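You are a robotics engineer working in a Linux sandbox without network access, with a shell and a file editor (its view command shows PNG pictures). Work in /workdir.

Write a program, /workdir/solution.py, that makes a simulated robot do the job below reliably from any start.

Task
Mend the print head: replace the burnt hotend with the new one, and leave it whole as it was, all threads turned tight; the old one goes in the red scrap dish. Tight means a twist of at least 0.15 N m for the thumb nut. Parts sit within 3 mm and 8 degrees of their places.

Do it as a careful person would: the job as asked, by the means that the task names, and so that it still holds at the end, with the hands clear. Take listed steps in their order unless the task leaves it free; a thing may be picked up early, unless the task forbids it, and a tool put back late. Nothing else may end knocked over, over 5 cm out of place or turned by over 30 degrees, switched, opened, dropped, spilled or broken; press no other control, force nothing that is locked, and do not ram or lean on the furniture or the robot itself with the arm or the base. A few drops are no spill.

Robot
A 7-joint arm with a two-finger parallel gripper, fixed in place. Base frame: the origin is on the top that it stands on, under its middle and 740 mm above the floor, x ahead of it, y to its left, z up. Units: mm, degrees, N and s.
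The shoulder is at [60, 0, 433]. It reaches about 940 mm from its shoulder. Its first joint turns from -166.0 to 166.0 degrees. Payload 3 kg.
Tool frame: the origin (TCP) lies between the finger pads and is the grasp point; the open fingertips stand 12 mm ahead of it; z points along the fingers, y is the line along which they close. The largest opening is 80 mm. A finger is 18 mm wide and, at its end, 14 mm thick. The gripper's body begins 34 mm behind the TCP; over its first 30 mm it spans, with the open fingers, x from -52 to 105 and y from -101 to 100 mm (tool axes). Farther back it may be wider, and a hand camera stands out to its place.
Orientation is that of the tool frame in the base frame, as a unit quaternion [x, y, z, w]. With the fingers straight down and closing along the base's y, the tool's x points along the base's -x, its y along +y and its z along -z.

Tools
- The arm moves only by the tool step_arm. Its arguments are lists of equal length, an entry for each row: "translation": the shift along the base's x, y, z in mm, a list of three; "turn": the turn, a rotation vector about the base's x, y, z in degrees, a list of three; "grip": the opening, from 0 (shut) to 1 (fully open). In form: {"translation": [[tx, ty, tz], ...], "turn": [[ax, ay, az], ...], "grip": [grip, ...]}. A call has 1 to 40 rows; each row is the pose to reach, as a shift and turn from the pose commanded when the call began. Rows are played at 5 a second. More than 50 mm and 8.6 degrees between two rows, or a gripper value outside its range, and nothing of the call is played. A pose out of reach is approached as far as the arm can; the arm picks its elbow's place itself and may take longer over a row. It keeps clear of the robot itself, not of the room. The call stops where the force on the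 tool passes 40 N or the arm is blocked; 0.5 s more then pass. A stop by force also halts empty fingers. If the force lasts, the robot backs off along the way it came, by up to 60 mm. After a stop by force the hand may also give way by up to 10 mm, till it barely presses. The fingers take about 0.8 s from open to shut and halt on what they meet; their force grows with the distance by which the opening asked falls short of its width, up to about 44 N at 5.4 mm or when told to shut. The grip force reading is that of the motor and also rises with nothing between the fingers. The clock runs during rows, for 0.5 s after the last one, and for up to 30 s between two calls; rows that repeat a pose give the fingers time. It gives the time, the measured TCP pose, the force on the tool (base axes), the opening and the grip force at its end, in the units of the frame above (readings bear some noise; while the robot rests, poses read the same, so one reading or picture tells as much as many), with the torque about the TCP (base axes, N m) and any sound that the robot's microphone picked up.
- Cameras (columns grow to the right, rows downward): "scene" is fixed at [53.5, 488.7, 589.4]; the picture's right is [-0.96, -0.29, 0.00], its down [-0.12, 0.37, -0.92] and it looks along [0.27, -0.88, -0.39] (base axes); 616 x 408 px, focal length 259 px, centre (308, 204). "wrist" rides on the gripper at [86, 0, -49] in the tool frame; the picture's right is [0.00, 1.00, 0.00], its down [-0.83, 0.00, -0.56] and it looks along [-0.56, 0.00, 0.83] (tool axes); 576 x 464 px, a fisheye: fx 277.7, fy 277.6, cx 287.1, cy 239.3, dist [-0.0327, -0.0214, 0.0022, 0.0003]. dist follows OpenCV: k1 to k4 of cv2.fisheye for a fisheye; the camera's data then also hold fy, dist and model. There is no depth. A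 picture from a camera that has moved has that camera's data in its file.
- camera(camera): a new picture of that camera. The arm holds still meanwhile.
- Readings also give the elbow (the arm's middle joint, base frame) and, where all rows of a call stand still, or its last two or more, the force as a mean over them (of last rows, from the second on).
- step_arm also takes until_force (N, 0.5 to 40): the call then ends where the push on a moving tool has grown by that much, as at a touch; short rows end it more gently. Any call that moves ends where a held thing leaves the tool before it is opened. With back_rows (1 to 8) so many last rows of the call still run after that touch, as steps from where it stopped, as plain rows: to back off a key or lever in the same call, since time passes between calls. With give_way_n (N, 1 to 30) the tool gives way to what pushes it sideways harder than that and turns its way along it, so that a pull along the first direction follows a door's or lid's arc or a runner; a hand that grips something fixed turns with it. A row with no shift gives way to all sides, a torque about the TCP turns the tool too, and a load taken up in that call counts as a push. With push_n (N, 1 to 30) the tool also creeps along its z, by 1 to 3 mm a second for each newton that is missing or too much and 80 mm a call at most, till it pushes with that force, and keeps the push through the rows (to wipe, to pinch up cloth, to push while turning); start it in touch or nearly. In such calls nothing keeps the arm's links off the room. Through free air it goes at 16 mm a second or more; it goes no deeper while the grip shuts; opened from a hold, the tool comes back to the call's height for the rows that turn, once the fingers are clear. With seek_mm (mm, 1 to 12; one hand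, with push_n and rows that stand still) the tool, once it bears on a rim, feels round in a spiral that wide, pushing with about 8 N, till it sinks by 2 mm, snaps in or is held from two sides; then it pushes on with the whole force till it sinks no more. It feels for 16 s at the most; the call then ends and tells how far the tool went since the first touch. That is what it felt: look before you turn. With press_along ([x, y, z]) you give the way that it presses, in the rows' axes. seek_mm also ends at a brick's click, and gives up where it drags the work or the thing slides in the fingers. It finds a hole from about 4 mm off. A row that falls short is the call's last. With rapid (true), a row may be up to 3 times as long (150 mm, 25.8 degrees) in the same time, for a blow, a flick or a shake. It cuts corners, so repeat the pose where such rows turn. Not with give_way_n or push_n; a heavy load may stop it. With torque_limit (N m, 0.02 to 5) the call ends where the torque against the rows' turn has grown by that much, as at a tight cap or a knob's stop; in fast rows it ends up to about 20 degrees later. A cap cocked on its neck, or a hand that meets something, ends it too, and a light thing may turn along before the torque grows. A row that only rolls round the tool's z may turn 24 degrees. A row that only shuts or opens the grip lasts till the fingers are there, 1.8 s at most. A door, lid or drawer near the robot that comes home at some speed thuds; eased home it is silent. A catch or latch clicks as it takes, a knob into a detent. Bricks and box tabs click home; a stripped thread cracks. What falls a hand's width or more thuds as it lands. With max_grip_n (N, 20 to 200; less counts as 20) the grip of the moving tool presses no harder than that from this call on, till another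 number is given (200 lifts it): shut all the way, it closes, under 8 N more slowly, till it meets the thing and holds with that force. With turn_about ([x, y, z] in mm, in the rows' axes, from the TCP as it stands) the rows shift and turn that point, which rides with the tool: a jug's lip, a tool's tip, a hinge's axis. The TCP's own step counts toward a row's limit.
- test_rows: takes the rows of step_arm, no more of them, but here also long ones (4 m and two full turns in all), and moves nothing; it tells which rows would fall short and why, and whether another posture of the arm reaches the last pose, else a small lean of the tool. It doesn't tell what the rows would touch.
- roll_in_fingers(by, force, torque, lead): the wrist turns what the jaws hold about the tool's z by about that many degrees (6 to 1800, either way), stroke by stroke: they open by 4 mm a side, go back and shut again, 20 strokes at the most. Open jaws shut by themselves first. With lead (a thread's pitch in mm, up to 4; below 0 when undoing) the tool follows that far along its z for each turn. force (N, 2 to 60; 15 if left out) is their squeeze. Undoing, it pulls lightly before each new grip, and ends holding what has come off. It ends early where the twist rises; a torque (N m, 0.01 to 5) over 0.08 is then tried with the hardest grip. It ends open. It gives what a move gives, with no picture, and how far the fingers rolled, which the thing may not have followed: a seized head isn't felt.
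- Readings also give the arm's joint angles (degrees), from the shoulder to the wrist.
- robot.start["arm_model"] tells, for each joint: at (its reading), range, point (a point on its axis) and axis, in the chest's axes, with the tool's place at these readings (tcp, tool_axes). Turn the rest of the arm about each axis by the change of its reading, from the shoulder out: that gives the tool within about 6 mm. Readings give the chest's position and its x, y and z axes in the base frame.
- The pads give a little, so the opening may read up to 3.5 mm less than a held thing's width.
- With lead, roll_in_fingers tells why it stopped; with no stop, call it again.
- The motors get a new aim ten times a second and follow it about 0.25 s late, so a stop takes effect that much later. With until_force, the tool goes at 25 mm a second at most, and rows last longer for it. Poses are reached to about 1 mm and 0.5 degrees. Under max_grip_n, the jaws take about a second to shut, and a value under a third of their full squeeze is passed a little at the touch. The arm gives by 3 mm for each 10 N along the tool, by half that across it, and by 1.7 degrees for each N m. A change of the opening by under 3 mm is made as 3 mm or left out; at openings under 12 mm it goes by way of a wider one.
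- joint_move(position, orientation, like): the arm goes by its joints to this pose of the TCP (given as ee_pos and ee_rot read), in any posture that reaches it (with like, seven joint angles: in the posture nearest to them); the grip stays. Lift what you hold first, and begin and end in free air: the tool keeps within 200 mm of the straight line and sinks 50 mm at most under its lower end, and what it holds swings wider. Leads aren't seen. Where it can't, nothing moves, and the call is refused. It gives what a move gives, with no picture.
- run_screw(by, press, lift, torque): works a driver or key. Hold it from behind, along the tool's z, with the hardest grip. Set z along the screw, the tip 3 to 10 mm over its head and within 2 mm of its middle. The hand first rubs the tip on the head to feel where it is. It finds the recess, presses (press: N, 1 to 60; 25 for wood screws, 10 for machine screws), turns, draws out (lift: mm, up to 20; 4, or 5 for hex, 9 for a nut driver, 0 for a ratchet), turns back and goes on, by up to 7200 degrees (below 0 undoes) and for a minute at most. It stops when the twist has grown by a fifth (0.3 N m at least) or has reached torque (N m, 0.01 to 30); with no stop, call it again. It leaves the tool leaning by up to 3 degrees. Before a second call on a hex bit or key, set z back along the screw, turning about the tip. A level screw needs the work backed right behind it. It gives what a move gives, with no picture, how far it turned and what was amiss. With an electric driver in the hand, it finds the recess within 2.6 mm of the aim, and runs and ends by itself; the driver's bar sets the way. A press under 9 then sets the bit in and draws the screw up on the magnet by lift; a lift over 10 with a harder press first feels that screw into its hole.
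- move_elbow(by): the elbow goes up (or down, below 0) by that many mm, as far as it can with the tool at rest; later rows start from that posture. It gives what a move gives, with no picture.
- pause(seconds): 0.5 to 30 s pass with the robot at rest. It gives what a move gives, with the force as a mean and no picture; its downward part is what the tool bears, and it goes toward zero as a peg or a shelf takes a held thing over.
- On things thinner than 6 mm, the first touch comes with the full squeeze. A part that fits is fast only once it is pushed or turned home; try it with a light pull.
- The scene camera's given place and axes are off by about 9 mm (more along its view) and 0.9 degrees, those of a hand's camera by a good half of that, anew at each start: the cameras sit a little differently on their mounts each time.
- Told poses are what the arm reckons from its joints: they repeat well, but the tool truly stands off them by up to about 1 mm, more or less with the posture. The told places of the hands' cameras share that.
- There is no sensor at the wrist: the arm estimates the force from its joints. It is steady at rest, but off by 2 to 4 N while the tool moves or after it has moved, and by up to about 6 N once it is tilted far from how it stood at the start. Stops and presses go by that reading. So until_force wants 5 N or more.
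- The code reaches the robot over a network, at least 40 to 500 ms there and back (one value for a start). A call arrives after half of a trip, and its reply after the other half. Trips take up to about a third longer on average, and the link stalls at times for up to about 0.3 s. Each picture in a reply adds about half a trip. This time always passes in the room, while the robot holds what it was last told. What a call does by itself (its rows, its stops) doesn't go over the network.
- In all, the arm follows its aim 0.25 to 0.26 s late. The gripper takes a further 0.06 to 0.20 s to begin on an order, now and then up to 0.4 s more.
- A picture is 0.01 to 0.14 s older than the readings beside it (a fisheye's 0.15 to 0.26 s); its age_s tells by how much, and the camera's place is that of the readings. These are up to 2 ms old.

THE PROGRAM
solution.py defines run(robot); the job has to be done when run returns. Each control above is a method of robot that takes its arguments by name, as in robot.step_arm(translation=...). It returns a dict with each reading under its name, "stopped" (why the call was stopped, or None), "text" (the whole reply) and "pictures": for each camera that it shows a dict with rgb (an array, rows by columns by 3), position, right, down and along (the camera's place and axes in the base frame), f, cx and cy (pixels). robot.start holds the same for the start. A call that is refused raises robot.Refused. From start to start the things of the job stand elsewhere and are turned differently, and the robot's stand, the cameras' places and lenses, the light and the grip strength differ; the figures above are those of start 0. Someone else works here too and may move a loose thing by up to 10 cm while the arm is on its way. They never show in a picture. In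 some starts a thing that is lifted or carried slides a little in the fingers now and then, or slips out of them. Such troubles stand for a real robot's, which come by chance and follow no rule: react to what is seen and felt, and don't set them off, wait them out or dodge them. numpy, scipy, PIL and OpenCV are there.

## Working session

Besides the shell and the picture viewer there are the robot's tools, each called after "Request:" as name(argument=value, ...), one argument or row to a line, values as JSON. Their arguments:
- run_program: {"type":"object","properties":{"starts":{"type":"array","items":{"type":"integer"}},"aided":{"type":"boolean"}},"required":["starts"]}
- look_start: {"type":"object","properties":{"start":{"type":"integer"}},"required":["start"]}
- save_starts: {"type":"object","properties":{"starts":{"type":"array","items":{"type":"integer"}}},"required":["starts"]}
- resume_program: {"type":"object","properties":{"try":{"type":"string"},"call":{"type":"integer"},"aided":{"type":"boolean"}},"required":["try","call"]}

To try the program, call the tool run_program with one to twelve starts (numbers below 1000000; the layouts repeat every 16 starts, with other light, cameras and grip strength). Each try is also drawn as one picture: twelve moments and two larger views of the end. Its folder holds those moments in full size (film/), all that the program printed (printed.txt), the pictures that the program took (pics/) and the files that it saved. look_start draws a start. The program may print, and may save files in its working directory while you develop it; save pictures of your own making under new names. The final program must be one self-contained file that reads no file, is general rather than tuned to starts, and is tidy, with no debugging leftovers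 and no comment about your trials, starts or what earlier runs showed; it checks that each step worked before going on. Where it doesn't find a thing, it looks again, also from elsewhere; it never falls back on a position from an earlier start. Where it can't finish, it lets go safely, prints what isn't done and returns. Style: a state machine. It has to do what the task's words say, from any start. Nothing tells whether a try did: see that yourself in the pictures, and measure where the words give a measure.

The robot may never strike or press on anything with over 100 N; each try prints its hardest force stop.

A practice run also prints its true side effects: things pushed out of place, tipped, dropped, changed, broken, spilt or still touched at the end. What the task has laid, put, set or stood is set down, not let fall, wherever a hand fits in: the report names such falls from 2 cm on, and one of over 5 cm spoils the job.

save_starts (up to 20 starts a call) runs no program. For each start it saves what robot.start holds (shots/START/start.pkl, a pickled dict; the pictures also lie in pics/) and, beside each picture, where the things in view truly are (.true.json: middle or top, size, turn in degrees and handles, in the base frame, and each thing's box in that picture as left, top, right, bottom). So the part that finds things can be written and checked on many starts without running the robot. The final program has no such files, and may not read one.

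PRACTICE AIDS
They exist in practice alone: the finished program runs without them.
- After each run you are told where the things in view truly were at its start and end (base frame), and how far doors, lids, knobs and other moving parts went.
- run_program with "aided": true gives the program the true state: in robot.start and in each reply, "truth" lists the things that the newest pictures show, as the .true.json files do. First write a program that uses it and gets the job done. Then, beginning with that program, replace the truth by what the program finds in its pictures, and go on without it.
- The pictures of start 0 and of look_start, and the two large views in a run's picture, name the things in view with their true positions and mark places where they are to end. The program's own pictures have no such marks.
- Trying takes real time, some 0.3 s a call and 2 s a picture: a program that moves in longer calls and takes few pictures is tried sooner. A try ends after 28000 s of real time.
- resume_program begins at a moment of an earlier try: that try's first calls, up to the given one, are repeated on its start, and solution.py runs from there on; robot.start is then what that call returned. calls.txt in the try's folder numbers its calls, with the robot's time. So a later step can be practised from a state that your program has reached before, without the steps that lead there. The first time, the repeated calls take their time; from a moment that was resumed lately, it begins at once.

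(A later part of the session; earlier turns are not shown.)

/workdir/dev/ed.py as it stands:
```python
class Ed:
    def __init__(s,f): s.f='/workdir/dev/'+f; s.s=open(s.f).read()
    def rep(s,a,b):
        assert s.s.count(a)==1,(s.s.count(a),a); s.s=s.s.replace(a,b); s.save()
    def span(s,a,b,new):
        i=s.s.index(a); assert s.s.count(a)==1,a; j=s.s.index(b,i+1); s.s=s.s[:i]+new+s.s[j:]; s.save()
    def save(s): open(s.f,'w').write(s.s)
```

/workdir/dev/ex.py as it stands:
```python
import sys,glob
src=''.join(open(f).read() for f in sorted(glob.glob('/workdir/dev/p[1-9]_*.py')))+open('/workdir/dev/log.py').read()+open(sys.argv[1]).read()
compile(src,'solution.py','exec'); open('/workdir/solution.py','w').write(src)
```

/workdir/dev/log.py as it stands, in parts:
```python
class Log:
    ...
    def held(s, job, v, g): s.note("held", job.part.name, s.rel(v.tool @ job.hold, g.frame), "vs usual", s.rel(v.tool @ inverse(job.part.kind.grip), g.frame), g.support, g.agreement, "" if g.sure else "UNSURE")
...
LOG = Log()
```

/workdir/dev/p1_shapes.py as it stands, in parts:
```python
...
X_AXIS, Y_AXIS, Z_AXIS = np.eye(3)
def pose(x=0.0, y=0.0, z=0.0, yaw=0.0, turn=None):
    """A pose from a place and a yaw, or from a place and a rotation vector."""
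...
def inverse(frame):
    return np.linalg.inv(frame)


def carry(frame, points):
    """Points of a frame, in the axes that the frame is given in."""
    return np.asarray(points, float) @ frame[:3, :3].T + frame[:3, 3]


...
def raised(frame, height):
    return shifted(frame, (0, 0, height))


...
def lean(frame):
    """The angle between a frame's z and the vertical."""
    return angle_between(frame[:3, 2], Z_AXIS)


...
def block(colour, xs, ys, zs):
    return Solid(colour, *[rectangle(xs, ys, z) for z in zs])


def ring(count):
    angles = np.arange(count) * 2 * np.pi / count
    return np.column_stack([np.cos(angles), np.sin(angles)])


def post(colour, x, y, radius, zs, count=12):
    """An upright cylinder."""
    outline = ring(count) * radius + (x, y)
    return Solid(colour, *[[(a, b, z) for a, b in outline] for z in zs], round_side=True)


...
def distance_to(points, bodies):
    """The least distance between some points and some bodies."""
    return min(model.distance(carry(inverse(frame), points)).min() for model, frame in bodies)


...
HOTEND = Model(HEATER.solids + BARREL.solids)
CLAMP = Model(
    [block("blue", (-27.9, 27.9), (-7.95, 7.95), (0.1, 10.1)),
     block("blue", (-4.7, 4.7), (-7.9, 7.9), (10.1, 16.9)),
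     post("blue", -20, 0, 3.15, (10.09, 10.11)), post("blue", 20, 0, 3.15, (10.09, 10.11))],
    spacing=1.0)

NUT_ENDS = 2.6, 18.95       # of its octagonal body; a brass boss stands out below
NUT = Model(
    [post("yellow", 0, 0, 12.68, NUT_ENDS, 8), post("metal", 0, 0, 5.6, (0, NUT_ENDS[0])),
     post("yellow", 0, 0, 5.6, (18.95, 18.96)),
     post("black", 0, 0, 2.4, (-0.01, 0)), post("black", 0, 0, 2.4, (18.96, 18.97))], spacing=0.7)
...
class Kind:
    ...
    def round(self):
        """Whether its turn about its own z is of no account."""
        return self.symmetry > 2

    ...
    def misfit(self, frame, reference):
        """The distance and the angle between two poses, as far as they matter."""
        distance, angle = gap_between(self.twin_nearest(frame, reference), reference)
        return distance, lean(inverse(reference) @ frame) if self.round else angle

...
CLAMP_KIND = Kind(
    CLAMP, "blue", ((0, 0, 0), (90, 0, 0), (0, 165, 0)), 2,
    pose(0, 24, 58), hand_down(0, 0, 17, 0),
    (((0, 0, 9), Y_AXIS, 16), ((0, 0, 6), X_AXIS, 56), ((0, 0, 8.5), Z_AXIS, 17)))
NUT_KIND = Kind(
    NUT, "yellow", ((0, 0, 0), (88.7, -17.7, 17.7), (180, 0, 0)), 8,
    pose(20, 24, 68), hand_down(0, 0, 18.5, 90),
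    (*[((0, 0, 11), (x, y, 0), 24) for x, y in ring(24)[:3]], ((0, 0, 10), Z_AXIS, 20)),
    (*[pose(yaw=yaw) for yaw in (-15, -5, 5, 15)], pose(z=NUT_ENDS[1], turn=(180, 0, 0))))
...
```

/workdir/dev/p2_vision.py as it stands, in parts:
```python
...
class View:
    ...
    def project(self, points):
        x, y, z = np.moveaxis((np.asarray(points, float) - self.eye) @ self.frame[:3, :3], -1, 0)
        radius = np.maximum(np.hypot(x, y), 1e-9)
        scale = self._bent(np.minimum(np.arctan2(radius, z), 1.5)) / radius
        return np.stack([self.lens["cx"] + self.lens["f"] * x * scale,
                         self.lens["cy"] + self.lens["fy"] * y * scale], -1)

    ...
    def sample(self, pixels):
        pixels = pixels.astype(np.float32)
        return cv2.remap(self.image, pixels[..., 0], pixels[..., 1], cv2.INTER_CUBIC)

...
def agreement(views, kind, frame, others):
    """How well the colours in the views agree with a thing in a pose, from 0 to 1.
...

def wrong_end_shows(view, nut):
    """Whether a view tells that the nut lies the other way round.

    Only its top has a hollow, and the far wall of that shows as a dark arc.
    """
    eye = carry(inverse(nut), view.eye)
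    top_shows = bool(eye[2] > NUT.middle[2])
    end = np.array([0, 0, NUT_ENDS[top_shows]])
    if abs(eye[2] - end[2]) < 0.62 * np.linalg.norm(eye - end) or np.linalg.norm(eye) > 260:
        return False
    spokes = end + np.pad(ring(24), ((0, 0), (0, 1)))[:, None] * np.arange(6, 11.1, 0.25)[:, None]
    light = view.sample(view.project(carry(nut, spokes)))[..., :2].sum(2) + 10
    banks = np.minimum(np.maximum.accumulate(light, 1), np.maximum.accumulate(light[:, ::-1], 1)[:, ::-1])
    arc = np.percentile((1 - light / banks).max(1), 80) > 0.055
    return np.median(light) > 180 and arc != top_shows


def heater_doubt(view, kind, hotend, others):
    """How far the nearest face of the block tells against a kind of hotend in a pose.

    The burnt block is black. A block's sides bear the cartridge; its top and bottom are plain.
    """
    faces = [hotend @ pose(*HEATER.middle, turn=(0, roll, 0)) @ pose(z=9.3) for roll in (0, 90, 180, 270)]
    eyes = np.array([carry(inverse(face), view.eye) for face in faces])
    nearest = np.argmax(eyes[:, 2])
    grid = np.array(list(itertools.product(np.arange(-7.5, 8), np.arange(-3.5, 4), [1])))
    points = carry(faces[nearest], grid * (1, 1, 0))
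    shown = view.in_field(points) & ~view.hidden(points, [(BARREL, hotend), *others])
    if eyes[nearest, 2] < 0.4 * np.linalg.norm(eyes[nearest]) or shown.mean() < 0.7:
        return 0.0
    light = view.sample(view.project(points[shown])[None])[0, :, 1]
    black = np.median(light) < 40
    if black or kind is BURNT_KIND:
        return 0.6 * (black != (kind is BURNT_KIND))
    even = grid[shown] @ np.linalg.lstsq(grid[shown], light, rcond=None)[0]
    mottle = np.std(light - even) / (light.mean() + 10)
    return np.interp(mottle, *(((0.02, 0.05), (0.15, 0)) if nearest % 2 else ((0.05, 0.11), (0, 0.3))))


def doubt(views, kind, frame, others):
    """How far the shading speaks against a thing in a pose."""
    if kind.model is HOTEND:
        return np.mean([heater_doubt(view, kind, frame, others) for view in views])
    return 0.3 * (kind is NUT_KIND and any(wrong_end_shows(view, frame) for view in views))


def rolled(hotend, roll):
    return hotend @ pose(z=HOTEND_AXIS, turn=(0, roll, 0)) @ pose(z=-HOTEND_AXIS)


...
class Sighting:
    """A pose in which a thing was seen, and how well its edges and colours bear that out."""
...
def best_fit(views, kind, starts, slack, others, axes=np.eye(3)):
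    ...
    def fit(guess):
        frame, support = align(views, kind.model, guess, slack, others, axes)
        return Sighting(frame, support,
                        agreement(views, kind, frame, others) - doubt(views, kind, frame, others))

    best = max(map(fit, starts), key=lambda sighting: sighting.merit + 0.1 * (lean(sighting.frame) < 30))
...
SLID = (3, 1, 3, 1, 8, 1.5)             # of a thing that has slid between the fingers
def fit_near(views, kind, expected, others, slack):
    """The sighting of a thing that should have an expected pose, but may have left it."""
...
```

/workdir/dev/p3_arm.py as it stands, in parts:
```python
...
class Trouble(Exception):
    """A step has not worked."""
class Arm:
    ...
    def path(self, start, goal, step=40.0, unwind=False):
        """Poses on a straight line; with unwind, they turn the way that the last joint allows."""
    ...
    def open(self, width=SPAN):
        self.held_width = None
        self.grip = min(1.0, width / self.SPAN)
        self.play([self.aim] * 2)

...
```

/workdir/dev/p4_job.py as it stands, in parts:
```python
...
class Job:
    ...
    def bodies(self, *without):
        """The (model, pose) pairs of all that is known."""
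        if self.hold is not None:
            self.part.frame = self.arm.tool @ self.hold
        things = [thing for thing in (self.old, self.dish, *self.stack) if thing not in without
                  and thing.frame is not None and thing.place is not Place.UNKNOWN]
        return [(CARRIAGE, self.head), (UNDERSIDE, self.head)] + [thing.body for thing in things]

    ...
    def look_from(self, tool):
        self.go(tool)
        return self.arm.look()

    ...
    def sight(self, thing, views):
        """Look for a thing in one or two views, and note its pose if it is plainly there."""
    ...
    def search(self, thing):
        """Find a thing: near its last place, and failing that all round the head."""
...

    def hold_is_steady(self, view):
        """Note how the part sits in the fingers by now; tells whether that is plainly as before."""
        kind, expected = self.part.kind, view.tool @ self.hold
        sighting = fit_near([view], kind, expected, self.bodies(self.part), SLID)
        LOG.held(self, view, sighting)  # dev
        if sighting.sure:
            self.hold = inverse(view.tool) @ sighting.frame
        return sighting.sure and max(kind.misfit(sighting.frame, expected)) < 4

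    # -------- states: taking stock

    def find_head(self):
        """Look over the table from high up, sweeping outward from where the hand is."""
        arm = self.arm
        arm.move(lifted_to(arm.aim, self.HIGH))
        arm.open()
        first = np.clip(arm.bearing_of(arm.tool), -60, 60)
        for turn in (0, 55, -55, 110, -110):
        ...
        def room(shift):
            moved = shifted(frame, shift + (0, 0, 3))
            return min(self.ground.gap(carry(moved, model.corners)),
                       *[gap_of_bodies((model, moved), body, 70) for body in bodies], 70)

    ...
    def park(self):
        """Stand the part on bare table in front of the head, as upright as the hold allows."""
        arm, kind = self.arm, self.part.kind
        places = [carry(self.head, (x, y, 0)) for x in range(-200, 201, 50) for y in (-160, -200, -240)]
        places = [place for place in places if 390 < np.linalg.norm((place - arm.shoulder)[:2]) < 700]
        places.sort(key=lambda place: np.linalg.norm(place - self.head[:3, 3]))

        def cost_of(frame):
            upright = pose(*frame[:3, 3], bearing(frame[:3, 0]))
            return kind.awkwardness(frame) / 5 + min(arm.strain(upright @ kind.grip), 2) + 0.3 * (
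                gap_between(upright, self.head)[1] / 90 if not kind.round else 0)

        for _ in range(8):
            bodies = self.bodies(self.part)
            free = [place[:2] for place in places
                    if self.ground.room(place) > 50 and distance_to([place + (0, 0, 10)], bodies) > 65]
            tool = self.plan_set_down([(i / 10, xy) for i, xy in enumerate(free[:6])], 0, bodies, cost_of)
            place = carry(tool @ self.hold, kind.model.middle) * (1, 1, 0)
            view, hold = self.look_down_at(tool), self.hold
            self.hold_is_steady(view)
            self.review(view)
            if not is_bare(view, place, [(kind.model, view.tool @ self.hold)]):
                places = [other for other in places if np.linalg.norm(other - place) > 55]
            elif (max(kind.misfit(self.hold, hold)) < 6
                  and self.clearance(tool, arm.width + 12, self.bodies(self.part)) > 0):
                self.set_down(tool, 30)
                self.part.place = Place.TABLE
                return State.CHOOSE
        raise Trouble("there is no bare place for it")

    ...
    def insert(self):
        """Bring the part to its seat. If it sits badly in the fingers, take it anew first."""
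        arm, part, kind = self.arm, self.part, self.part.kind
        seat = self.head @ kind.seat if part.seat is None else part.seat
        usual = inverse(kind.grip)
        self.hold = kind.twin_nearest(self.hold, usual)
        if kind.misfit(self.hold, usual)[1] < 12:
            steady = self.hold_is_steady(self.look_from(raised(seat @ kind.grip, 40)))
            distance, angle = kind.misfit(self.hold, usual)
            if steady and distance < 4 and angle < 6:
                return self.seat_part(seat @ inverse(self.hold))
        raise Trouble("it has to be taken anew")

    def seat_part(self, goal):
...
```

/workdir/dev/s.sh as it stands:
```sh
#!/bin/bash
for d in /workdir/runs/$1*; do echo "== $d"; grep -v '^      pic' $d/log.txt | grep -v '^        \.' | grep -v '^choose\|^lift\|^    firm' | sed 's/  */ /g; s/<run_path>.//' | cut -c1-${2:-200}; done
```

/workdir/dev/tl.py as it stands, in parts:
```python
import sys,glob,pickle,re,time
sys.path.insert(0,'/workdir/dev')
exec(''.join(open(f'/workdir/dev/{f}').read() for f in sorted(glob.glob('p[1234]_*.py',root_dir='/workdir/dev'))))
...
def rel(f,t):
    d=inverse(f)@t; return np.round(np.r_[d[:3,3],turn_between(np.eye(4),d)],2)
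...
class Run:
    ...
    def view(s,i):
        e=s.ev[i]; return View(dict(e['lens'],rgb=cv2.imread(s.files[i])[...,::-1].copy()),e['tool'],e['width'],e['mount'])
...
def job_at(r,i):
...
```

```bash
cd /workdir/dev; cat > /tmp/e.py <<'E'
import sys; sys.path.insert(0,'/workdir/dev')
from ed import Ed
e=Ed('p1_shapes.py')
e.rep('''     block("blue", (-4.7, 4.7), (-7.9, 7.9), (10.1, 16.9)),
     post("blue", -20, 0, 3.15, (10.09, 10.11)), post("blue", 20, 0, 3.15, (10.09, 10.11))],
    spacing=1.0)''','''     block("blue", (-4.7, 4.7), (-7.9, 7.9), (10.1, 16.9))]
    + [post("blue", x, 0, 3.15, (0.09, 10.11)) for x in (-20, 20)], spacing=1.0)''')
e.rep('((0, 0, 0), (90, 0, 0), (0, 165, 0)), 2,','((0, 0, 0), (90, 0, 0), (0, 165, 0), (0, 180, 0)), 2,')
e.rep('''((0, 0, 8.5), Z_AXIS, 17)))''','''((0, 0, 8.5), Z_AXIS, 17)),
    (pose(z=10.2, turn=(180, 0, 0)),))''')
e=Ed('p2_vision.py')
e.span('def wrong_end_shows(view, nut):','def heater_doubt','''def nut_doubt(view, nut):
    """How far a view tells that the nut lies the other way round.

    Only its top has a hollow, and the far wall of that shows as a dark arc.
    """
    eye = carry(inverse(nut), view.eye)
    top_shows = bool(eye[2] > NUT.middle[2])
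    end = np.array([0, 0, NUT_ENDS[top_shows]])
    if abs(eye[2] - end[2]) < 0.62 * np.linalg.norm(eye - end) or np.linalg.norm(eye) > 260:
        return 0.0
    spokes = end + np.pad(ring(24), ((0, 0), (0, 1)))[:, None] * np.arange(6, 11.1, 0.25)[:, None]
    light = view.sample(view.project(carry(nut, spokes)))[..., :2].sum(2) + 10
    banks = np.minimum(np.maximum.accumulate(light, 1), np.maximum.accumulate(light[:, ::-1], 1)[:, ::-1])
    arc = np.percentile((1 - light / banks).max(1), 80) > 0.055
    return 0.3 * (np.median(light) > 180 and arc != top_shows)


def clamp_doubt(view, clamp):
    """How far a view tells that the clamp lies the other way up. Its underside is plain."""
    eye = carry(inverse(clamp), view.eye)
    top_shows = eye[2] > 5
    if abs(eye[2] - 5) < 0.4 * np.linalg.norm(eye):
        return 0.0
    strip = np.dstack(np.meshgrid(range(-13, 14), range(-4, 5, 2), [10.1 * top_shows]))
    light = np.log(np.maximum(view.sample(view.project(carry(clamp, strip)))[..., 2].mean(0), 0) + 10)
    step = np.abs(light[2:-2] - (light[:-4] + light[4:]) / 2).max()
    return 0.35 * (step < 0.06) if top_shows else 0.15 * (step > 0.09)


''')
e.span('def doubt(views','def rolled(','''def doubt(view, kind, frame, others):
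    """How far the shading in a view speaks against a thing in a pose."""
    if kind.model is HOTEND:
        return heater_doubt(view, kind, frame, others)
    if kind is CLAMP_KIND:
        return clamp_doubt(view, frame)
    return nut_doubt(view, frame) if kind is NUT_KIND else 0.0


''')
e.rep('''        return Sighting(frame, support,
                        agreement(views, kind, frame, others) - doubt(views, kind, frame, others))
''','''        doubts = [doubt(view, kind, frame, others) for view in views]
        return Sighting(frame, support, agreement(views, kind, frame, others) - max(doubts))
''')
e=Ed('p4_job.py')
e.span('    def hold_is_steady(self, view):','    # -------- states: taking stock','''    def note_hold(self, view):
        """Note how the part sits in the fingers by now; tells whether that shows plainly."""
        sighting = fit_near([view], self.part.kind, view.tool @ self.hold, self.bodies(self.part), SLID)
        LOG.held(self, view, sighting)  # dev
        if sighting.sure:
            self.hold = inverse(view.tool) @ sighting.frame
        return sighting.sure

''')
e.s=e.s.replace('self.hold_is_steady(view)','self.note_hold(view)'); e.save()
e.span('''        if kind.misfit(self.hold, usual)[1] < 12:''','''        raise Trouble("it has to be taken anew")''','''        if (kind.misfit(self.hold, usual)[1] < 12
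                and self.note_hold(self.look_from(raised(seat @ kind.grip, 40)))):
            distance, angle = kind.misfit(self.hold, usual)
            if distance < 3.5 and angle < 6:
                return self.seat_part(seat @ inverse(self.hold))
''')
E
python /tmp/e.py; cat > /tmp/a.py <<'E'
exec(open('/workdir/dev/tl.py').read())
for name,idx in (('030_start6',(13,78,79,80,83,86,87,88,89,90,91,92,93,94,95)),('030_start10',(53,54,55,58,59,60))):
  r=Run(name)
  for i in idx:
    j=job_at(r,i); v=r.view(i); t=time.time(); e=r.ev[i]
    if j.hold is not None: s=fit_near([v],CLAMP_KIND,v.tool@j.hold,j.bodies(j.clamp),SLID); print(name,i,'held',rel(v.tool@inverse(CLAMP_KIND.grip),s.frame).round(1),round(s.support,2),round(s.agreement,2),round(time.time()-t,1))
    else:
        got=[]; LOG.sighting=lambda t,l,a,g: got.append(g or l)
        ok=j.sight(j.clamp,[v]); s=got[0]; print(name,i,ok,carry(inverse(j.head)@s.frame,CLAMP.middle).round(1),'lean',round(lean(s.frame)),round(s.support,2),round(s.agreement,2),round(time.time()-t,1))
E
python /tmp/a.py
```

```text
030_start6 13 held [-0.   0.1 -0.5 -0.   0.1 -0.2] 0.62 0.87 0.2
030_start6 78 True [-105.3 -149.8    8.3] lean 0 0.77 0.88 1.0
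030_start6 79 True [-106.  -150.3    8.1] lean 0 0.65 0.89 1.5
030_start6 80 held [-1.2 -0.1  0.3 -0.2  0.1 -0.6] 0.63 0.8 0.2
030_start6 83 True [ 71.6 -96.1   8.3] lean 180 0.62 0.91 1.6
030_start6 86 True [ 114.4 -165.2    8.3] lean 180 0.72 0.87 1.5
030_start6 87 True [ 114.4 -165.5    8.5] lean 180 0.86 0.92 1.5
030_start6 88 True [ 114.2 -165.6    8.3] lean 180 0.86 0.91 1.5
030_start6 89 held [ -3.   -0.   15.2   0.4 136.8  -0.1] 0.61 0.61 0.2
030_start6 90 held [  1.   -0.4  13.6   0.8 155.   -0.2] 0.64 0.67 0.2
030_start6 91 True [-116.  -150.3    8.2] lean 180 0.7 0.89 1.4
030_start6 92 True [-115.8 -150.7    8.2] lean 180 0.83 0.96 1.1
030_start6 93 held [ -2.8  -0.4  13.5 179.8  -0.8   3.5] 0.77 0.89 0.3
030_start6 94 held [ -3.5  -0.   14.2 179.5   0.2   3.6] 0.68 0.89 0.3
030_start6 95 True [-100.8 -159.6    8.4] lean 180 0.77 0.87 1.3
030_start10 53 True [ 100.3 -160.     8.1] lean 0 0.78 0.91 1.2
030_start10 54 True [  99.7 -160.4    8.1] lean 0 0.78 0.94 1.4
030_start10 55 held [-0.5 -0.5 -0.4 -0.1 -0.2 -0.2] 0.7 0.95 0.2
030_start10 58 True [-45.1 -63.3   8.2] lean 0 0.73 0.93 1.7
030_start10 59 True [-44.8 -63.6   8. ] lean 0 0.72 0.95 1.5
030_start10 60 held [ 1.8 -0.4 -0.8  1.5  0.3 90.6] 0.8 0.91 0.2
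```

```bash
cd /workdir/dev; sed -i 's/DROPS = {.*/DROPS = {"burnt hotend": 0, "new hotend": 0, "clamp": 1, "thumb nut": 2, "fan duct": 2}/; s/^SEED = .*/SEED = 1/' h1.py; python ex.py h1.py
```

```text
(no output)
```

Request:
run_program(
  starts=[10,6,4,13],
  aided=true,
)

```text
start 10: the program ran to its end; ended at 1549 s after 983 calls; force stops 0; side effects: ph nut on the floor; picture: runs/032_start10/film.png
truly, at the start (base frame, mm): new hotend middle [59.0, 417.0, 11.0], turned 114.0 degrees; hotend clamp middle [128.0, 508.0, 67.0], turned 45.0 degrees; thumb nut middle [143.0, 522.0, 78.0], turned 45.0 degrees; fan duct middle [149.0, 487.0, 55.0], turned 45.0 degrees; burnt hotend middle [145.0, 491.0, 50.0], turned 45.0 degrees; red scrap dish inside top [267.0, 583.0, 4.0], turned 59.0 degrees; leaflet middle [-54.0, 608.0, 133.0], turned 48.0 degrees
truly, at the end (base frame, mm): new hotend middle [146.0, 491.0, 50.0], turned 45.0 degrees; hotend clamp middle [128.0, 508.0, 67.0], turned 45.0 degrees; fan duct middle [259.0, 380.0, 21.0], turned 27.0 degrees; burnt hotend middle [269.0, 580.0, 15.0], turned 31.0 degrees; red scrap dish inside top [267.0, 583.0, 4.0], turned 59.0 degrees; red scrap dish middle [267.0, 583.0, 14.0], turned 59.0 degrees; stepper motor middle [511.0, 663.0, 31.0], turned 35.0 degrees
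clamp, insert: it has slipped out of the fingers (test)
clamp, insert: it has to be taken anew
clamp, insert: it has to be taken anew
thumb nut, insert: it has slipped out of the fingers (test)
thumb nut, insert: it has slipped out of the fingers (test)
thumb nut, locate: the thumb nut is not to be seen
thumb nut, locate: the thumb nut is not to be seen
thumb nut, locate: the thumb nut is not to be seen
thumb nut, locate: the thumb nut is not to be seen
thumb nut, locate: the thumb nut is not to be seen
thumb nut, locate: the thumb nut is not to be seen
thumb nut, locate: the thumb nut is not to be seen
thumb nut, locate: the thumb nut is not to be seen
thumb nut, locate: the thumb nut is not to be seen
thumb nut, locate: the thumb nut is not to be seen
thumb nut, locate: the thumb nut is not to be seen
Not done: the thumb nut is not seen in its place.
Not done: the fan duct is on the table.

start 6: the program ran to its end; ended at 1825 s after 1031 calls; force stops 0; side effects: ph nut on the floor; picture: runs/032_start6/film.png
truly, at the start (base frame, mm): new hotend middle [78.0, 475.0, 11.0], turned -159.0 degrees; hotend clamp middle [129.0, 578.0, 67.0], turned 45.0 degrees; thumb nut middle [143.0, 593.0, 78.0], turned 45.0 degrees; fan duct middle [149.0, 558.0, 55.0], turned 45.0 degrees; burnt hotend middle [146.0, 561.0, 50.0], turned 45.0 degrees; red scrap dish inside top [256.0, 642.0, 4.0], turned 62.0 degrees; red scrap dish middle [256.0, 642.0, 14.0], turned 62.0 degrees
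truly, at the end (base frame, mm): new hotend middle [145.0, 562.0, 50.0], turned 45.0 degrees; hotend clamp middle [128.0, 579.0, 67.0], turned 45.0 degrees; fan duct middle [259.0, 449.0, 21.0], turned 30.0 degrees; burnt hotend middle [255.0, 642.0, 15.0], turned 30.0 degrees; red scrap dish inside top [256.0, 643.0, 4.0], turned 62.0 degrees; stepper motor middle [511.0, 733.0, 31.0], turned 35.0 degrees; red scrap dish middle [256.0, 643.0, 14.0], turned 62.0 degrees
new hotend, lift: it has slipped out of the fingers
new hotend, insert: it has to be taken anew
new hotend, insert: it has to be taken anew
clamp, insert: it has slipped out of the fingers (test)
clamp, insert: it has to be taken anew
clamp, insert: it has to be taken anew
thumb nut, insert: it has slipped out of the fingers (test)
thumb nut, locate: the thumb nut is not to be seen
thumb nut, locate: the thumb nut is not to be seen
thumb nut, locate: the thumb nut is not to be seen
thumb nut, locate: the thumb nut is not to be seen
thumb nut, locate: the thumb nut is not to be seen
thumb nut, locate: the thumb nut is not to be seen
thumb nut, locate: the thumb nut is not to be seen
thumb nut, locate: the thumb nut is not to be seen
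thumb nut, locate: the thumb nut is not to be seen
thumb nut, locate: the thumb nut is not to be seen
thumb nut, locate: the thumb nut is not to be seen
Not done: the thumb nut is not seen in its place.
Not done: the fan duct is on the table.

start 4: the program ran to its end; ended at 2898 s after 1530 calls; force stops 0; side effects: none; picture: runs/032_start4/film.png
truly, at the start (base frame, mm): new hotend middle [166.0, 705.0, 11.0], turned -66.0 degrees; hotend clamp middle [199.0, 649.0, 67.0], turned 45.0 degrees; thumb nut middle [213.0, 663.0, 78.0], turned 45.0 degrees; fan duct middle [220.0, 629.0, 55.0], turned 45.0 degrees; burnt hotend middle [216.0, 632.0, 50.0], turned 45.0 degrees; red scrap dish inside top [348.0, 731.0, 4.0], turned 56.0 degrees
truly, at the end (base frame, mm): new hotend middle [216.0, 632.0, 50.0], turned 45.0 degrees; hotend clamp middle [199.0, 650.0, 67.0], turned -135.0 degrees; thumb nut middle [213.0, 663.0, 78.0], turned -54.0 degrees; fan duct middle [220.0, 629.0, 55.0], turned 46.0 degrees; burnt hotend middle [339.0, 715.0, 15.0], turned 46.0 degrees; red scrap dish inside top [349.0, 731.0, 4.0], turned 56.0 degrees; red scrap dish middle [349.0, 731.0, 14.0], turned 56.0 degrees; leaflet middle [-38.0, 758.0, 133.0], turned 40.0 degrees; stepper motor middle [582.0, 804.0, 31.0], turned 35.0 degrees
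new hotend, insert: it has to be taken anew
clamp, insert: it has to be taken anew
clamp, insert: it has slipped out of the fingers (test)
clamp, shove: it was hemmed in, and has been pushed
clamp, shove: it was hemmed in, and has been pushed
clamp, insert: it has to be taken anew
thumb nut, insert: it has slipped out of the fingers (test)
thumb nut, insert: it has to be taken anew
thumb nut, insert: it has slipped out of the fingers
thumb nut, insert: it has slipped out of the fingers (test)
thumb nut, insert: it has to be taken anew
thumb nut, lift: it has slipped out of the fingers
fan duct, insert: it has slipped out of the fingers (test)
fan duct, insert: it has to be taken anew
fan duct, insert: it has slipped out of the fingers (test)
fan duct, insert: it has to be taken anew
fan duct, park: it has slipped out of the fingers
fan duct, lift: it has slipped out of the fingers
fan duct, insert: it has to be taken anew
fan duct, insert: it has slipped out of the fingers
fan duct, insert: it has to be taken anew
Done: the head is whole with the new hotend, and the burnt one is in the dish.

start 13: the program ran to its end; ended at 478 s after 158 calls; force stops 0; side effects: none; picture: runs/032_start13/film.png
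truly, at the start (base frame, mm): new hotend middle [148.0, 611.0, 11.0], turned -123.0 degrees; hotend clamp middle [235.0, 614.0, 67.0], turned 45.0 degrees; thumb nut middle [249.0, 628.0, 78.0], turned 45.0 degrees; fan duct middle [255.0, 593.0, 55.0], turned 45.0 degrees; burnt hotend middle [251.0, 597.0, 50.0], turned 45.0 degrees; red scrap dish inside top [330.0, 750.0, 4.0], turned 74.0 degrees
truly, at the end (base frame, mm): new hotend middle [101.0, 654.0, 11.0], turned -115.0 degrees; hotend clamp middle [435.0, 555.0, 9.0], turned 60.0 degrees; thumb nut middle [294.0, 414.0, 10.0], turned 135.0 degrees; fan duct middle [366.0, 484.0, 21.0], turned 30.0 degrees; burnt hotend middle [325.0, 732.0, 15.0], turned 16.0 degrees; red scrap dish inside top [330.0, 750.0, 4.0], turned 74.0 degrees; leaflet middle [100.0, 819.0, 133.0], turned 40.0 degrees; red scrap dish middle [330.0, 750.0, 14.0], turned 74.0 degrees
new hotend, insert: it has to be taken anew
new hotend, park: there is no room to put it down
new hotend, park: there is no room to put it down
new hotend, park: there is no room to put it down
new hotend, park: there is no room to put it down
new hotend, park: there is no room to put it down
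new hotend, park: there is no room to put it down
new hotend, park: there is no room to put it down
new hotend, park: there is no room to put it down
new hotend, park: there is no room to put it down
new hotend, park: there is no room to put it down
new hotend, park: there is no room to put it down
Not done: the new hotend is not seen in its place.
Not done: the clamp is on the table.
Not done: the thumb nut is on the table.
Not done: the fan duct is on the table.
```

```bash
cd /workdir/dev; for s in 10 6; do ./s.sh 032_start$s 170 | grep -A6 'DROP thumb' | grep -v '^ sight\|reviewed'; done; ./s.sh 032_start13 170 | grep -v 'reviewed' | awk '/^pick_up new/{p=1} p' | head -40
```

```text
DROP thumb nut at [-31. -57. 130.] out
TROUBLE Trouble: it has slipped out of the fingers (test)
recover thumb nut call 249 t 676.1
 dropped at [ -61.08 -109.15 39.99 -9.19 0.31 -1.66]
locate thumb nut call 251 t 679.4
--
DROP thumb nut at [-27. -41. 130.] out
TROUBLE Trouble: it has slipped out of the fingers (test)
recover thumb nut call 274 t 729.1
 dropped at [ -72.74 -107.38 39.99 -4.37 0.27 -5.12]
locate thumb nut call 276 t 731.9
DROP thumb nut at [ 8. 10. 130.] in
TROUBLE Trouble: it has slipped out of the fingers (test)
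recover thumb nut call 322 t 911.3
 dropped at [ 19.74 24. 40. 1.28 0.12 -15.21]
locate thumb nut call 324 t 914.3
pick_up new hotend call 96 t 374.8
 sight thumb nut [ -99.2 -158.44 0. 0. 0. -0.07] 0.0 0.0 UNSURE
 sight fan duct [ 1.73 -159.92 -0.01 0. 0. -14.85] 0.0 0.0 UNSURE
 sight new hotend [ -63.26 84.12 -0.27 -0. 0.01 -167.78] 0.68 0.87 
 sight fan duct [ 1.73 -159.92 -0.01 0. 0. -14.85] 0.0 0.0 UNSURE
 sight new hotend [ -63.93 83.88 -0.58 -2.93 -0.31 -167.83] 0.81 0.92 
 gripped new hotend [ 0.25 0.02 0.69 -0. -0. 0. ] 20.7 [-0.5 2.7 2.5]
insert new hotend call 110 t 412.3
TROUBLE Trouble: it has to be taken anew
recover new hotend call 110 t 412.3
park new hotend call 112 t 415.5
TROUBLE Trouble: there is no room to put it down
recover new hotend call 112 t 415.5
park new hotend call 114 t 418.7
TROUBLE Trouble: there is no room to put it down
recover new hotend call 114 t 418.7
park new hotend call 116 t 421.9
TROUBLE Trouble: there is no room to put it down
recover new hotend call 116 t 421.9
park new hotend call 118 t 425.1
TROUBLE Trouble: there is no room to put it down
recover new hotend call 118 t 425.1
park new hotend call 120 t 428.3
TROUBLE Trouble: there is no room to put it down
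recover new hotend call 120 t 428.3
park new hotend call 122 t 431.5
TROUBLE Trouble: there is no room to put it down
recover new hotend call 122 t 431.5
park new hotend call 124 t 434.7
TROUBLE Trouble: there is no room to put it down
recover new hotend call 124 t 434.7
park new hotend call 126 t 437.9
TROUBLE Trouble: there is no room to put it down
recover new hotend call 126 t 437.9
park new hotend call 128 t 441.1
TROUBLE Trouble: there is no room to put it down
recover new hotend call 128 t 441.1
park new hotend call 130 t 444.3
TROUBLE Trouble: there is no room to put it down
recover new hotend call 130 t 444.3
```

View /workdir/runs/032_start13/film.png

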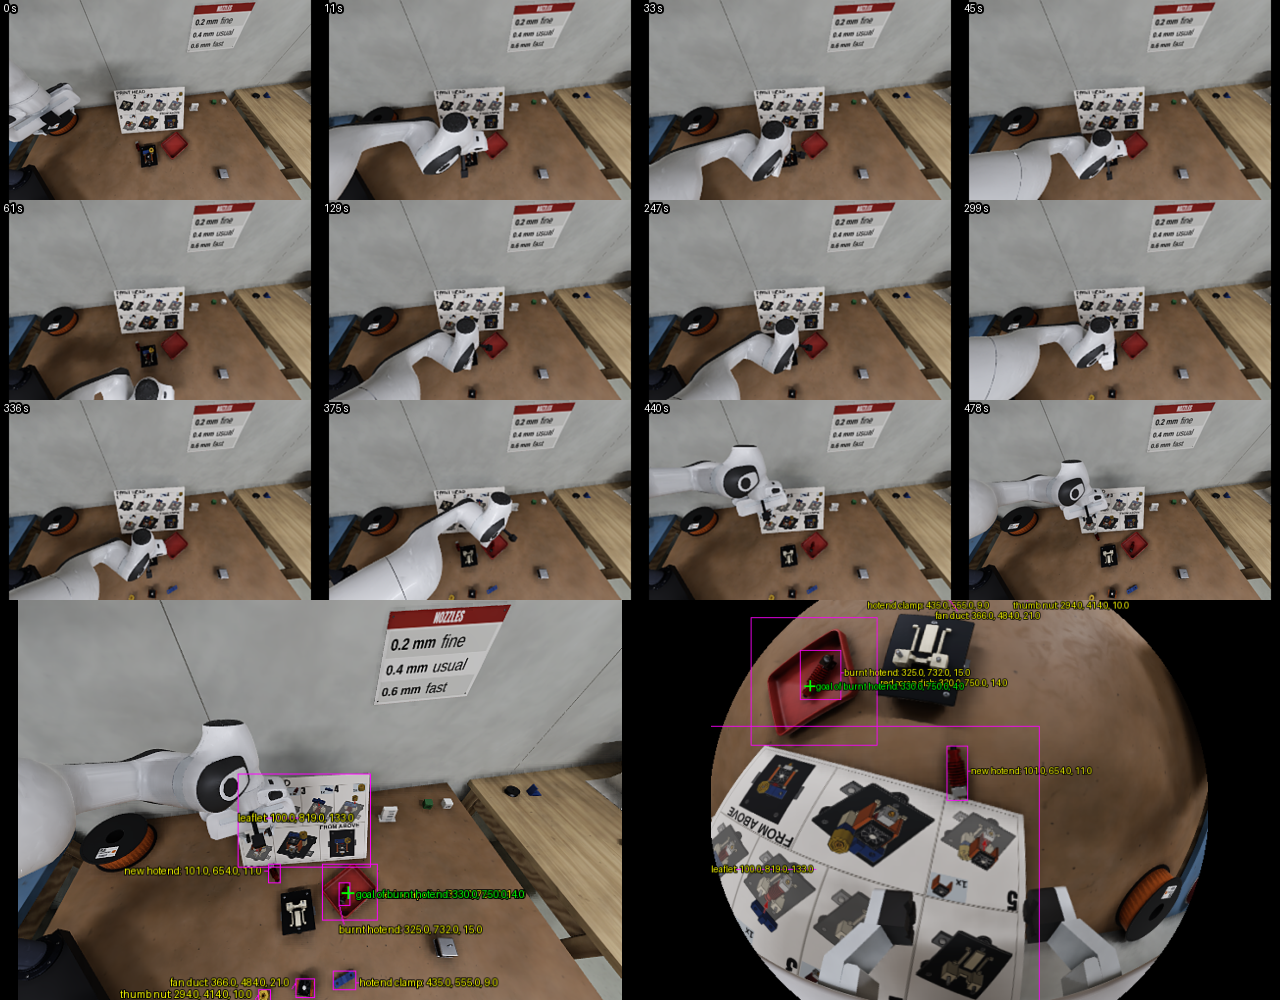

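```bash
cd /workdir/dev; sed -n 125,160p ../runs/032_start13/calls.txt | tr '\n' ';'; echo; cat > /tmp/a.py <<'E'
exec(open('/workdir/dev/tl.py').read())
r=Run('032_start13'); j=job_at(r,len(r.ev)-1); h=j.head; B=j.bodies(j.new)
print(rel(np.eye(4),h), j.arm.shoulder)
for y in (-120,-160,-200,-240,-280,-320):
    print(y,' | '.join('%3d %3d %3d'%(np.linalg.norm((p-j.arm.shoulder)[:2]),j.ground.room(p),distance_to([p+(0,0,10)],B)) for p in [carry(h,(x,y,0)) for x in range(-250,201,50)]))
for s in (10,6,4):
  r=Run('032_start%d'%s); j=job_at(r,8); h=j.head; print(s,rel(np.eye(4),h))
  for y in (-160,-240,-320):
    print(y,' | '.join('%3d %3d'%(np.linalg.norm((p-j.arm.shoulder)[:2]),j.ground.room(p)) for p in [carry(h,(x,y,0)) for x in range(-250,201,50)]))
E
python /tmp/a.py
```

```text
125 412.3 s step_arm;126 414.3 s step_arm;127 415.5 s step_arm;128 417.5 s step_arm;129 418.7 s step_arm;130 420.7 s step_arm;131 421.9 s step_arm;132 423.9 s step_arm;133 425.1 s step_arm;134 427.1 s step_arm;135 428.3 s step_arm;136 430.3 s step_arm;137 431.5 s step_arm;138 433.5 s step_arm;139 434.7 s step_arm;140 436.7 s step_arm;141 437.9 s step_arm;142 439.9 s step_arm;143 441.1 s step_arm;144 443.1 s step_arm;145 444.3 s step_arm;146 446.3 s step_arm;147 447.5 s step_arm;148 449.5 s step_arm;149 450.7 s step_arm;150 455.5 s step_arm;151 460.3 s step_arm;152 465.1 s step_arm;153 469.9 s step_arm;154 471.6 s step_arm;155 473.0 s step_arm;156 474.8 s step_arm;157 476.2 s step_arm;158 478.2 s step_arm;
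[250.55 596.24   0.    -0.    -0.    45.22] [ 60.    0.  432.9]
-120 348  80 142 | 393 103  96 | 439 122  49 | 486 112  24 | 533  92  39 | 581  84  23 | 629  91  35 | 677 104  30 | 726  98  29 | 775  99  77
-160 331  45 128 | 378  66  82 | 426  85  35 | 474  89  -7 | 522  74  29 | 571  69  15 | 620  80  22 | 669 104   0 | 718  85  18 | 767  63  66
-200 318  10 143 | 367  30  97 | 416  49  51 | 465  51  26 | 514  35  36 | 563  29  24 | 613  45  32 | 662  70  31 | 712  47  44 | 762  27  57
-240 310 -28 158 | 360 -10 112 | 409  19  83 | 459  14  63 | 509  -5  75 | 559 -13  62 | 609  11  49 | 658  36  69 | 708  13  83 | 758 -11  96
-280 307 -65 174 | 357 -46 139 | 407 -20 120 | 457 -26 100 | 507 -42 114 | 557 -50 101 | 607 -25  88 | 657   2 105 | 707 -19 121 | 757 -46 134
-320 309 -101 195 | 359 -78 176 | 408 -59 156 | 458 -66 137 | 508 -80 152 | 558 -85 120 | 608 -60 127 | 658 -38 115 | 708 -49 160 | 758 -83 173
10 [145.98 490.69   0.    -0.    -0.    44.76]
-160 202  40 | 242  74 | 286  95 | 332  97 | 378  85 | 426  80 | 474  87 | 522  75 | 571  78 | 619  73
-240 163 -17 | 212   2 | 261  20 | 310  21 | 359   8 | 409  -3 | 459  18 | 508  44 | 558  17 | 608   2
-320 159 -91 | 209 -73 | 258 -54 | 308 -56 | 358 -72 | 407 -78 | 457 -52 | 507 -31 | 557 -49 | 607 -75
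6 [145.76 561.53  -0.    -0.    -0.    45.02]
-160 272  82 | 312 102 | 354 120 | 398 112 | 444 101 | 490  98 | 537  84 | 585  71 | 632  82 | 681  90
-240 229   9 | 275  28 | 322  44 | 370  34 | 419  22 | 467  18 | 516  18 | 566  45 | 615  36 | 664  18
-320 208 -65 | 258 -49 | 308 -27 | 358 -39 | 408 -57 | 458 -65 | 508 -51 | 558 -28 | 608 -37 | 658 -58
4 [216.64 632.18   0.    -0.    -0.    45.2 ]
-160 354  40 | 399  64 | 444  84 | 490  84 | 537  71 | 585  73 | 633  77 | 681  75 | 730  75 | 778  74
-240 323 -31 | 371 -10 | 419  14 | 468  14 | 517 -10 | 566 -10 | 616  -2 | 665  26 | 715  18 | 764  -1
-320 309 -102 | 359 -82 | 409 -56 | 459 -63 | 509 -82 | 559 -90 | 609 -70 | 659 -48 | 709 -54 | 759 -75
```

```bash
cd /workdir/dev; cat > t7.py <<'E'
import glob,re,sys
for d in sorted(glob.glob('/workdir/runs/0[2-9]*')):
    if len(sys.argv)>1 and d.split('/')[-1][:3]<sys.argv[1]: continue
    try: L=open(d+'/log.txt').read().split('\n')
    except: continue
    st=None
    for i,l in enumerate(L):
        m=re.match(r'([a-z_]+) (.*) call',l)
        if m: st=m.groups()
        if l.startswith('TROUBLE') and 'slipped' in l:
            last=[x for x in L[max(0,i-4):i] if x.startswith('        .')][-1]
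            pos=re.search(r'\[(.*?)\]',last).group(1).split()
            found=next((x for x in L[i:i+400] if x.strip().startswith('sight '+st[1]) and 'NONE' not in x[:40] and 'UNSURE' not in x.split('|')[0].split('askew')[0]),'-')
            f=re.search(r'\[(.*?)\]',found)
            print(d[-12:].split('/')[-1],'TEST' if 'test' in l else '    ',*st,[round(float(p)) for p in pos],'->',[round(float(p)) for p in f.group(1).split()] if f else None)
E
python t7.py
```

```text
027_start10      lift thumb nut [-80, -121, 130] -> [-78, -121, 0, 0, 0, -37]
028_start10      park thumb nut [-64, -95, 130] -> [-64, 63, 0, 0, 0, -58]
028_start15      park thumb nut [80, -120, 109] -> [79, -121, 0, 0, 0, -44]
028_start15      lift new hotend [-239, 81, 130] -> [-101, 15, 0, 0, 0, 159]
028_start16      park thumb nut [79, -120, 56] -> [82, -119, 0, 0, 0, 1]
028_start4      park thumb nut [-70, -106, 130] -> [-41, -126, -2, 0, 0, -24]
028_start6      park fan duct [0, -120, 111] -> [-48, -284, 15, 79, 52, 52]
028_start6      lift fan duct [-2, -115, 130] -> [24, -130, 42, 56, 171, 0]
029_start10 TEST discard burnt hotend [130, -17, 130] -> [-13, -3, 44, 3, -27, -107]
029_start10      lift burnt hotend [-8, -3, 130] -> [-124, -16, 1, 0, 0, 25]
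029_start13 TEST discard burnt hotend [130, -18, 130] -> [31, 2, 36, 7, 14, -72]
029_start4 TEST discard burnt hotend [129, -17, 130] -> None
029_start4 TEST insert new hotend [27, -127, 130] -> [178, -68, 0, 0, 0, 102]
029_start4 TEST insert new hotend [53, -127, 130] -> [140, -38, 62, 144, -22, -47]
029_start4 TEST insert clamp [0, 24, 130] -> [7, -113, 21, -13, 137, -36]
029_start6 TEST discard burnt hotend [130, -17, 130] -> [128, -105, 0, 0, 0, -109]
029_start6 TEST insert new hotend [-8, -126, 130] -> [-65, -48, 1, 0, 0, 0]
029_start6 TEST insert new hotend [0, 3, 130] -> [11, -82, 0, 0, 0, -62]
029_start6 TEST insert clamp [-1, 24, 130] -> [22, -74, 8, 23, 115, 115]
030_start10 TEST discard burnt hotend [130, -17, 130] -> [118, -25, 5, 11, -2, 163]
030_start10 TEST insert new hotend [0, 3, 130] -> [-30, -6, 36, 13, -2, -132]
030_start10 TEST insert clamp [0, 25, 130] -> [-45, -63, 0, 0, 0, 2]
030_start10 TEST insert thumb nut [4, -106, 130] -> [11, -200, 0, 48, -160, -35]
030_start13 TEST discard burnt hotend [130, -18, 130] -> [161, 15, 0, 1, -4, 99]
030_start13 TEST insert new hotend [0, 3, 130] -> [14, -18, 61, -31, 173, 1]
030_start4 TEST discard burnt hotend [130, -17, 130] -> [35, -151, 0, 0, 0, 171]
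030_start4      lift new hotend [19, 92, 128] -> [-13, 164, 9, 66, 59, -79]
030_start6      park thumb nut [-98, -159, 131] -> [147, -212, 19, -169, 63, 0]
030_start6 TEST discard burnt hotend [130, -17, 130] -> [274, -236, 0, 0, 0, 130]
030_start6 TEST insert new hotend [-8, -127, 130] -> [-4, -1, 38, -16, 27, 168]
030_start6 TEST insert clamp [0, 24, 130] -> [71, -90, 0, -150, 47, 75]
032_start10 TEST insert clamp [-45, -106, 130] -> [37, -115, 8, 61, -81, -81]
032_start10 TEST insert thumb nut [-61, -106, 130] -> [-47, -121, 0, 0, 0, -47]
032_start10 TEST insert thumb nut [-73, -106, 130] -> None
032_start4 TEST insert clamp [-4, -106, 130] -> [4, -77, -1, 0, 0, 8]
032_start4 TEST insert thumb nut [42, -106, 130] -> [7, -67, 1, 0, 0, -28]
032_start4      insert thumb nut [-56, -92, 129] -> [-191, -234, 0, 0, 0, -42]
032_start4 TEST insert thumb nut [8, -106, 130] -> [-80, -133, 12, 92, -15, 45]
032_start4      lift thumb nut [-152, -156, 99] -> [-152, -158, 0, 0, 0, -20]
032_start4 TEST insert fan duct [-33, -135, 131] -> [-67, -230, 16, 14, 118, 123]
032_start4 TEST insert fan duct [0, -5, 130] -> [-136, -72, 15, 59, -83, -83]
032_start4      park fan duct [-146, -77, 142] -> [-155, -78, 42, -178, -24, 0]
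032_start4      lift fan duct [-159, -64, 130] -> [-308, 6, 21, 18, 89, -18]
032_start4      insert fan duct [0, -28, 130] -> [-16, -358, 15, 39, 103, 103]
032_start6      lift new hotend [-111, -16, 129] -> [-77, -128, 10, -84, -47, -97]
032_start6 TEST insert clamp [-45, -106, 130] -> [-269, -73, 8, 90, -9, -9]
032_start6 TEST insert thumb nut [20, 24, 130] -> None
```

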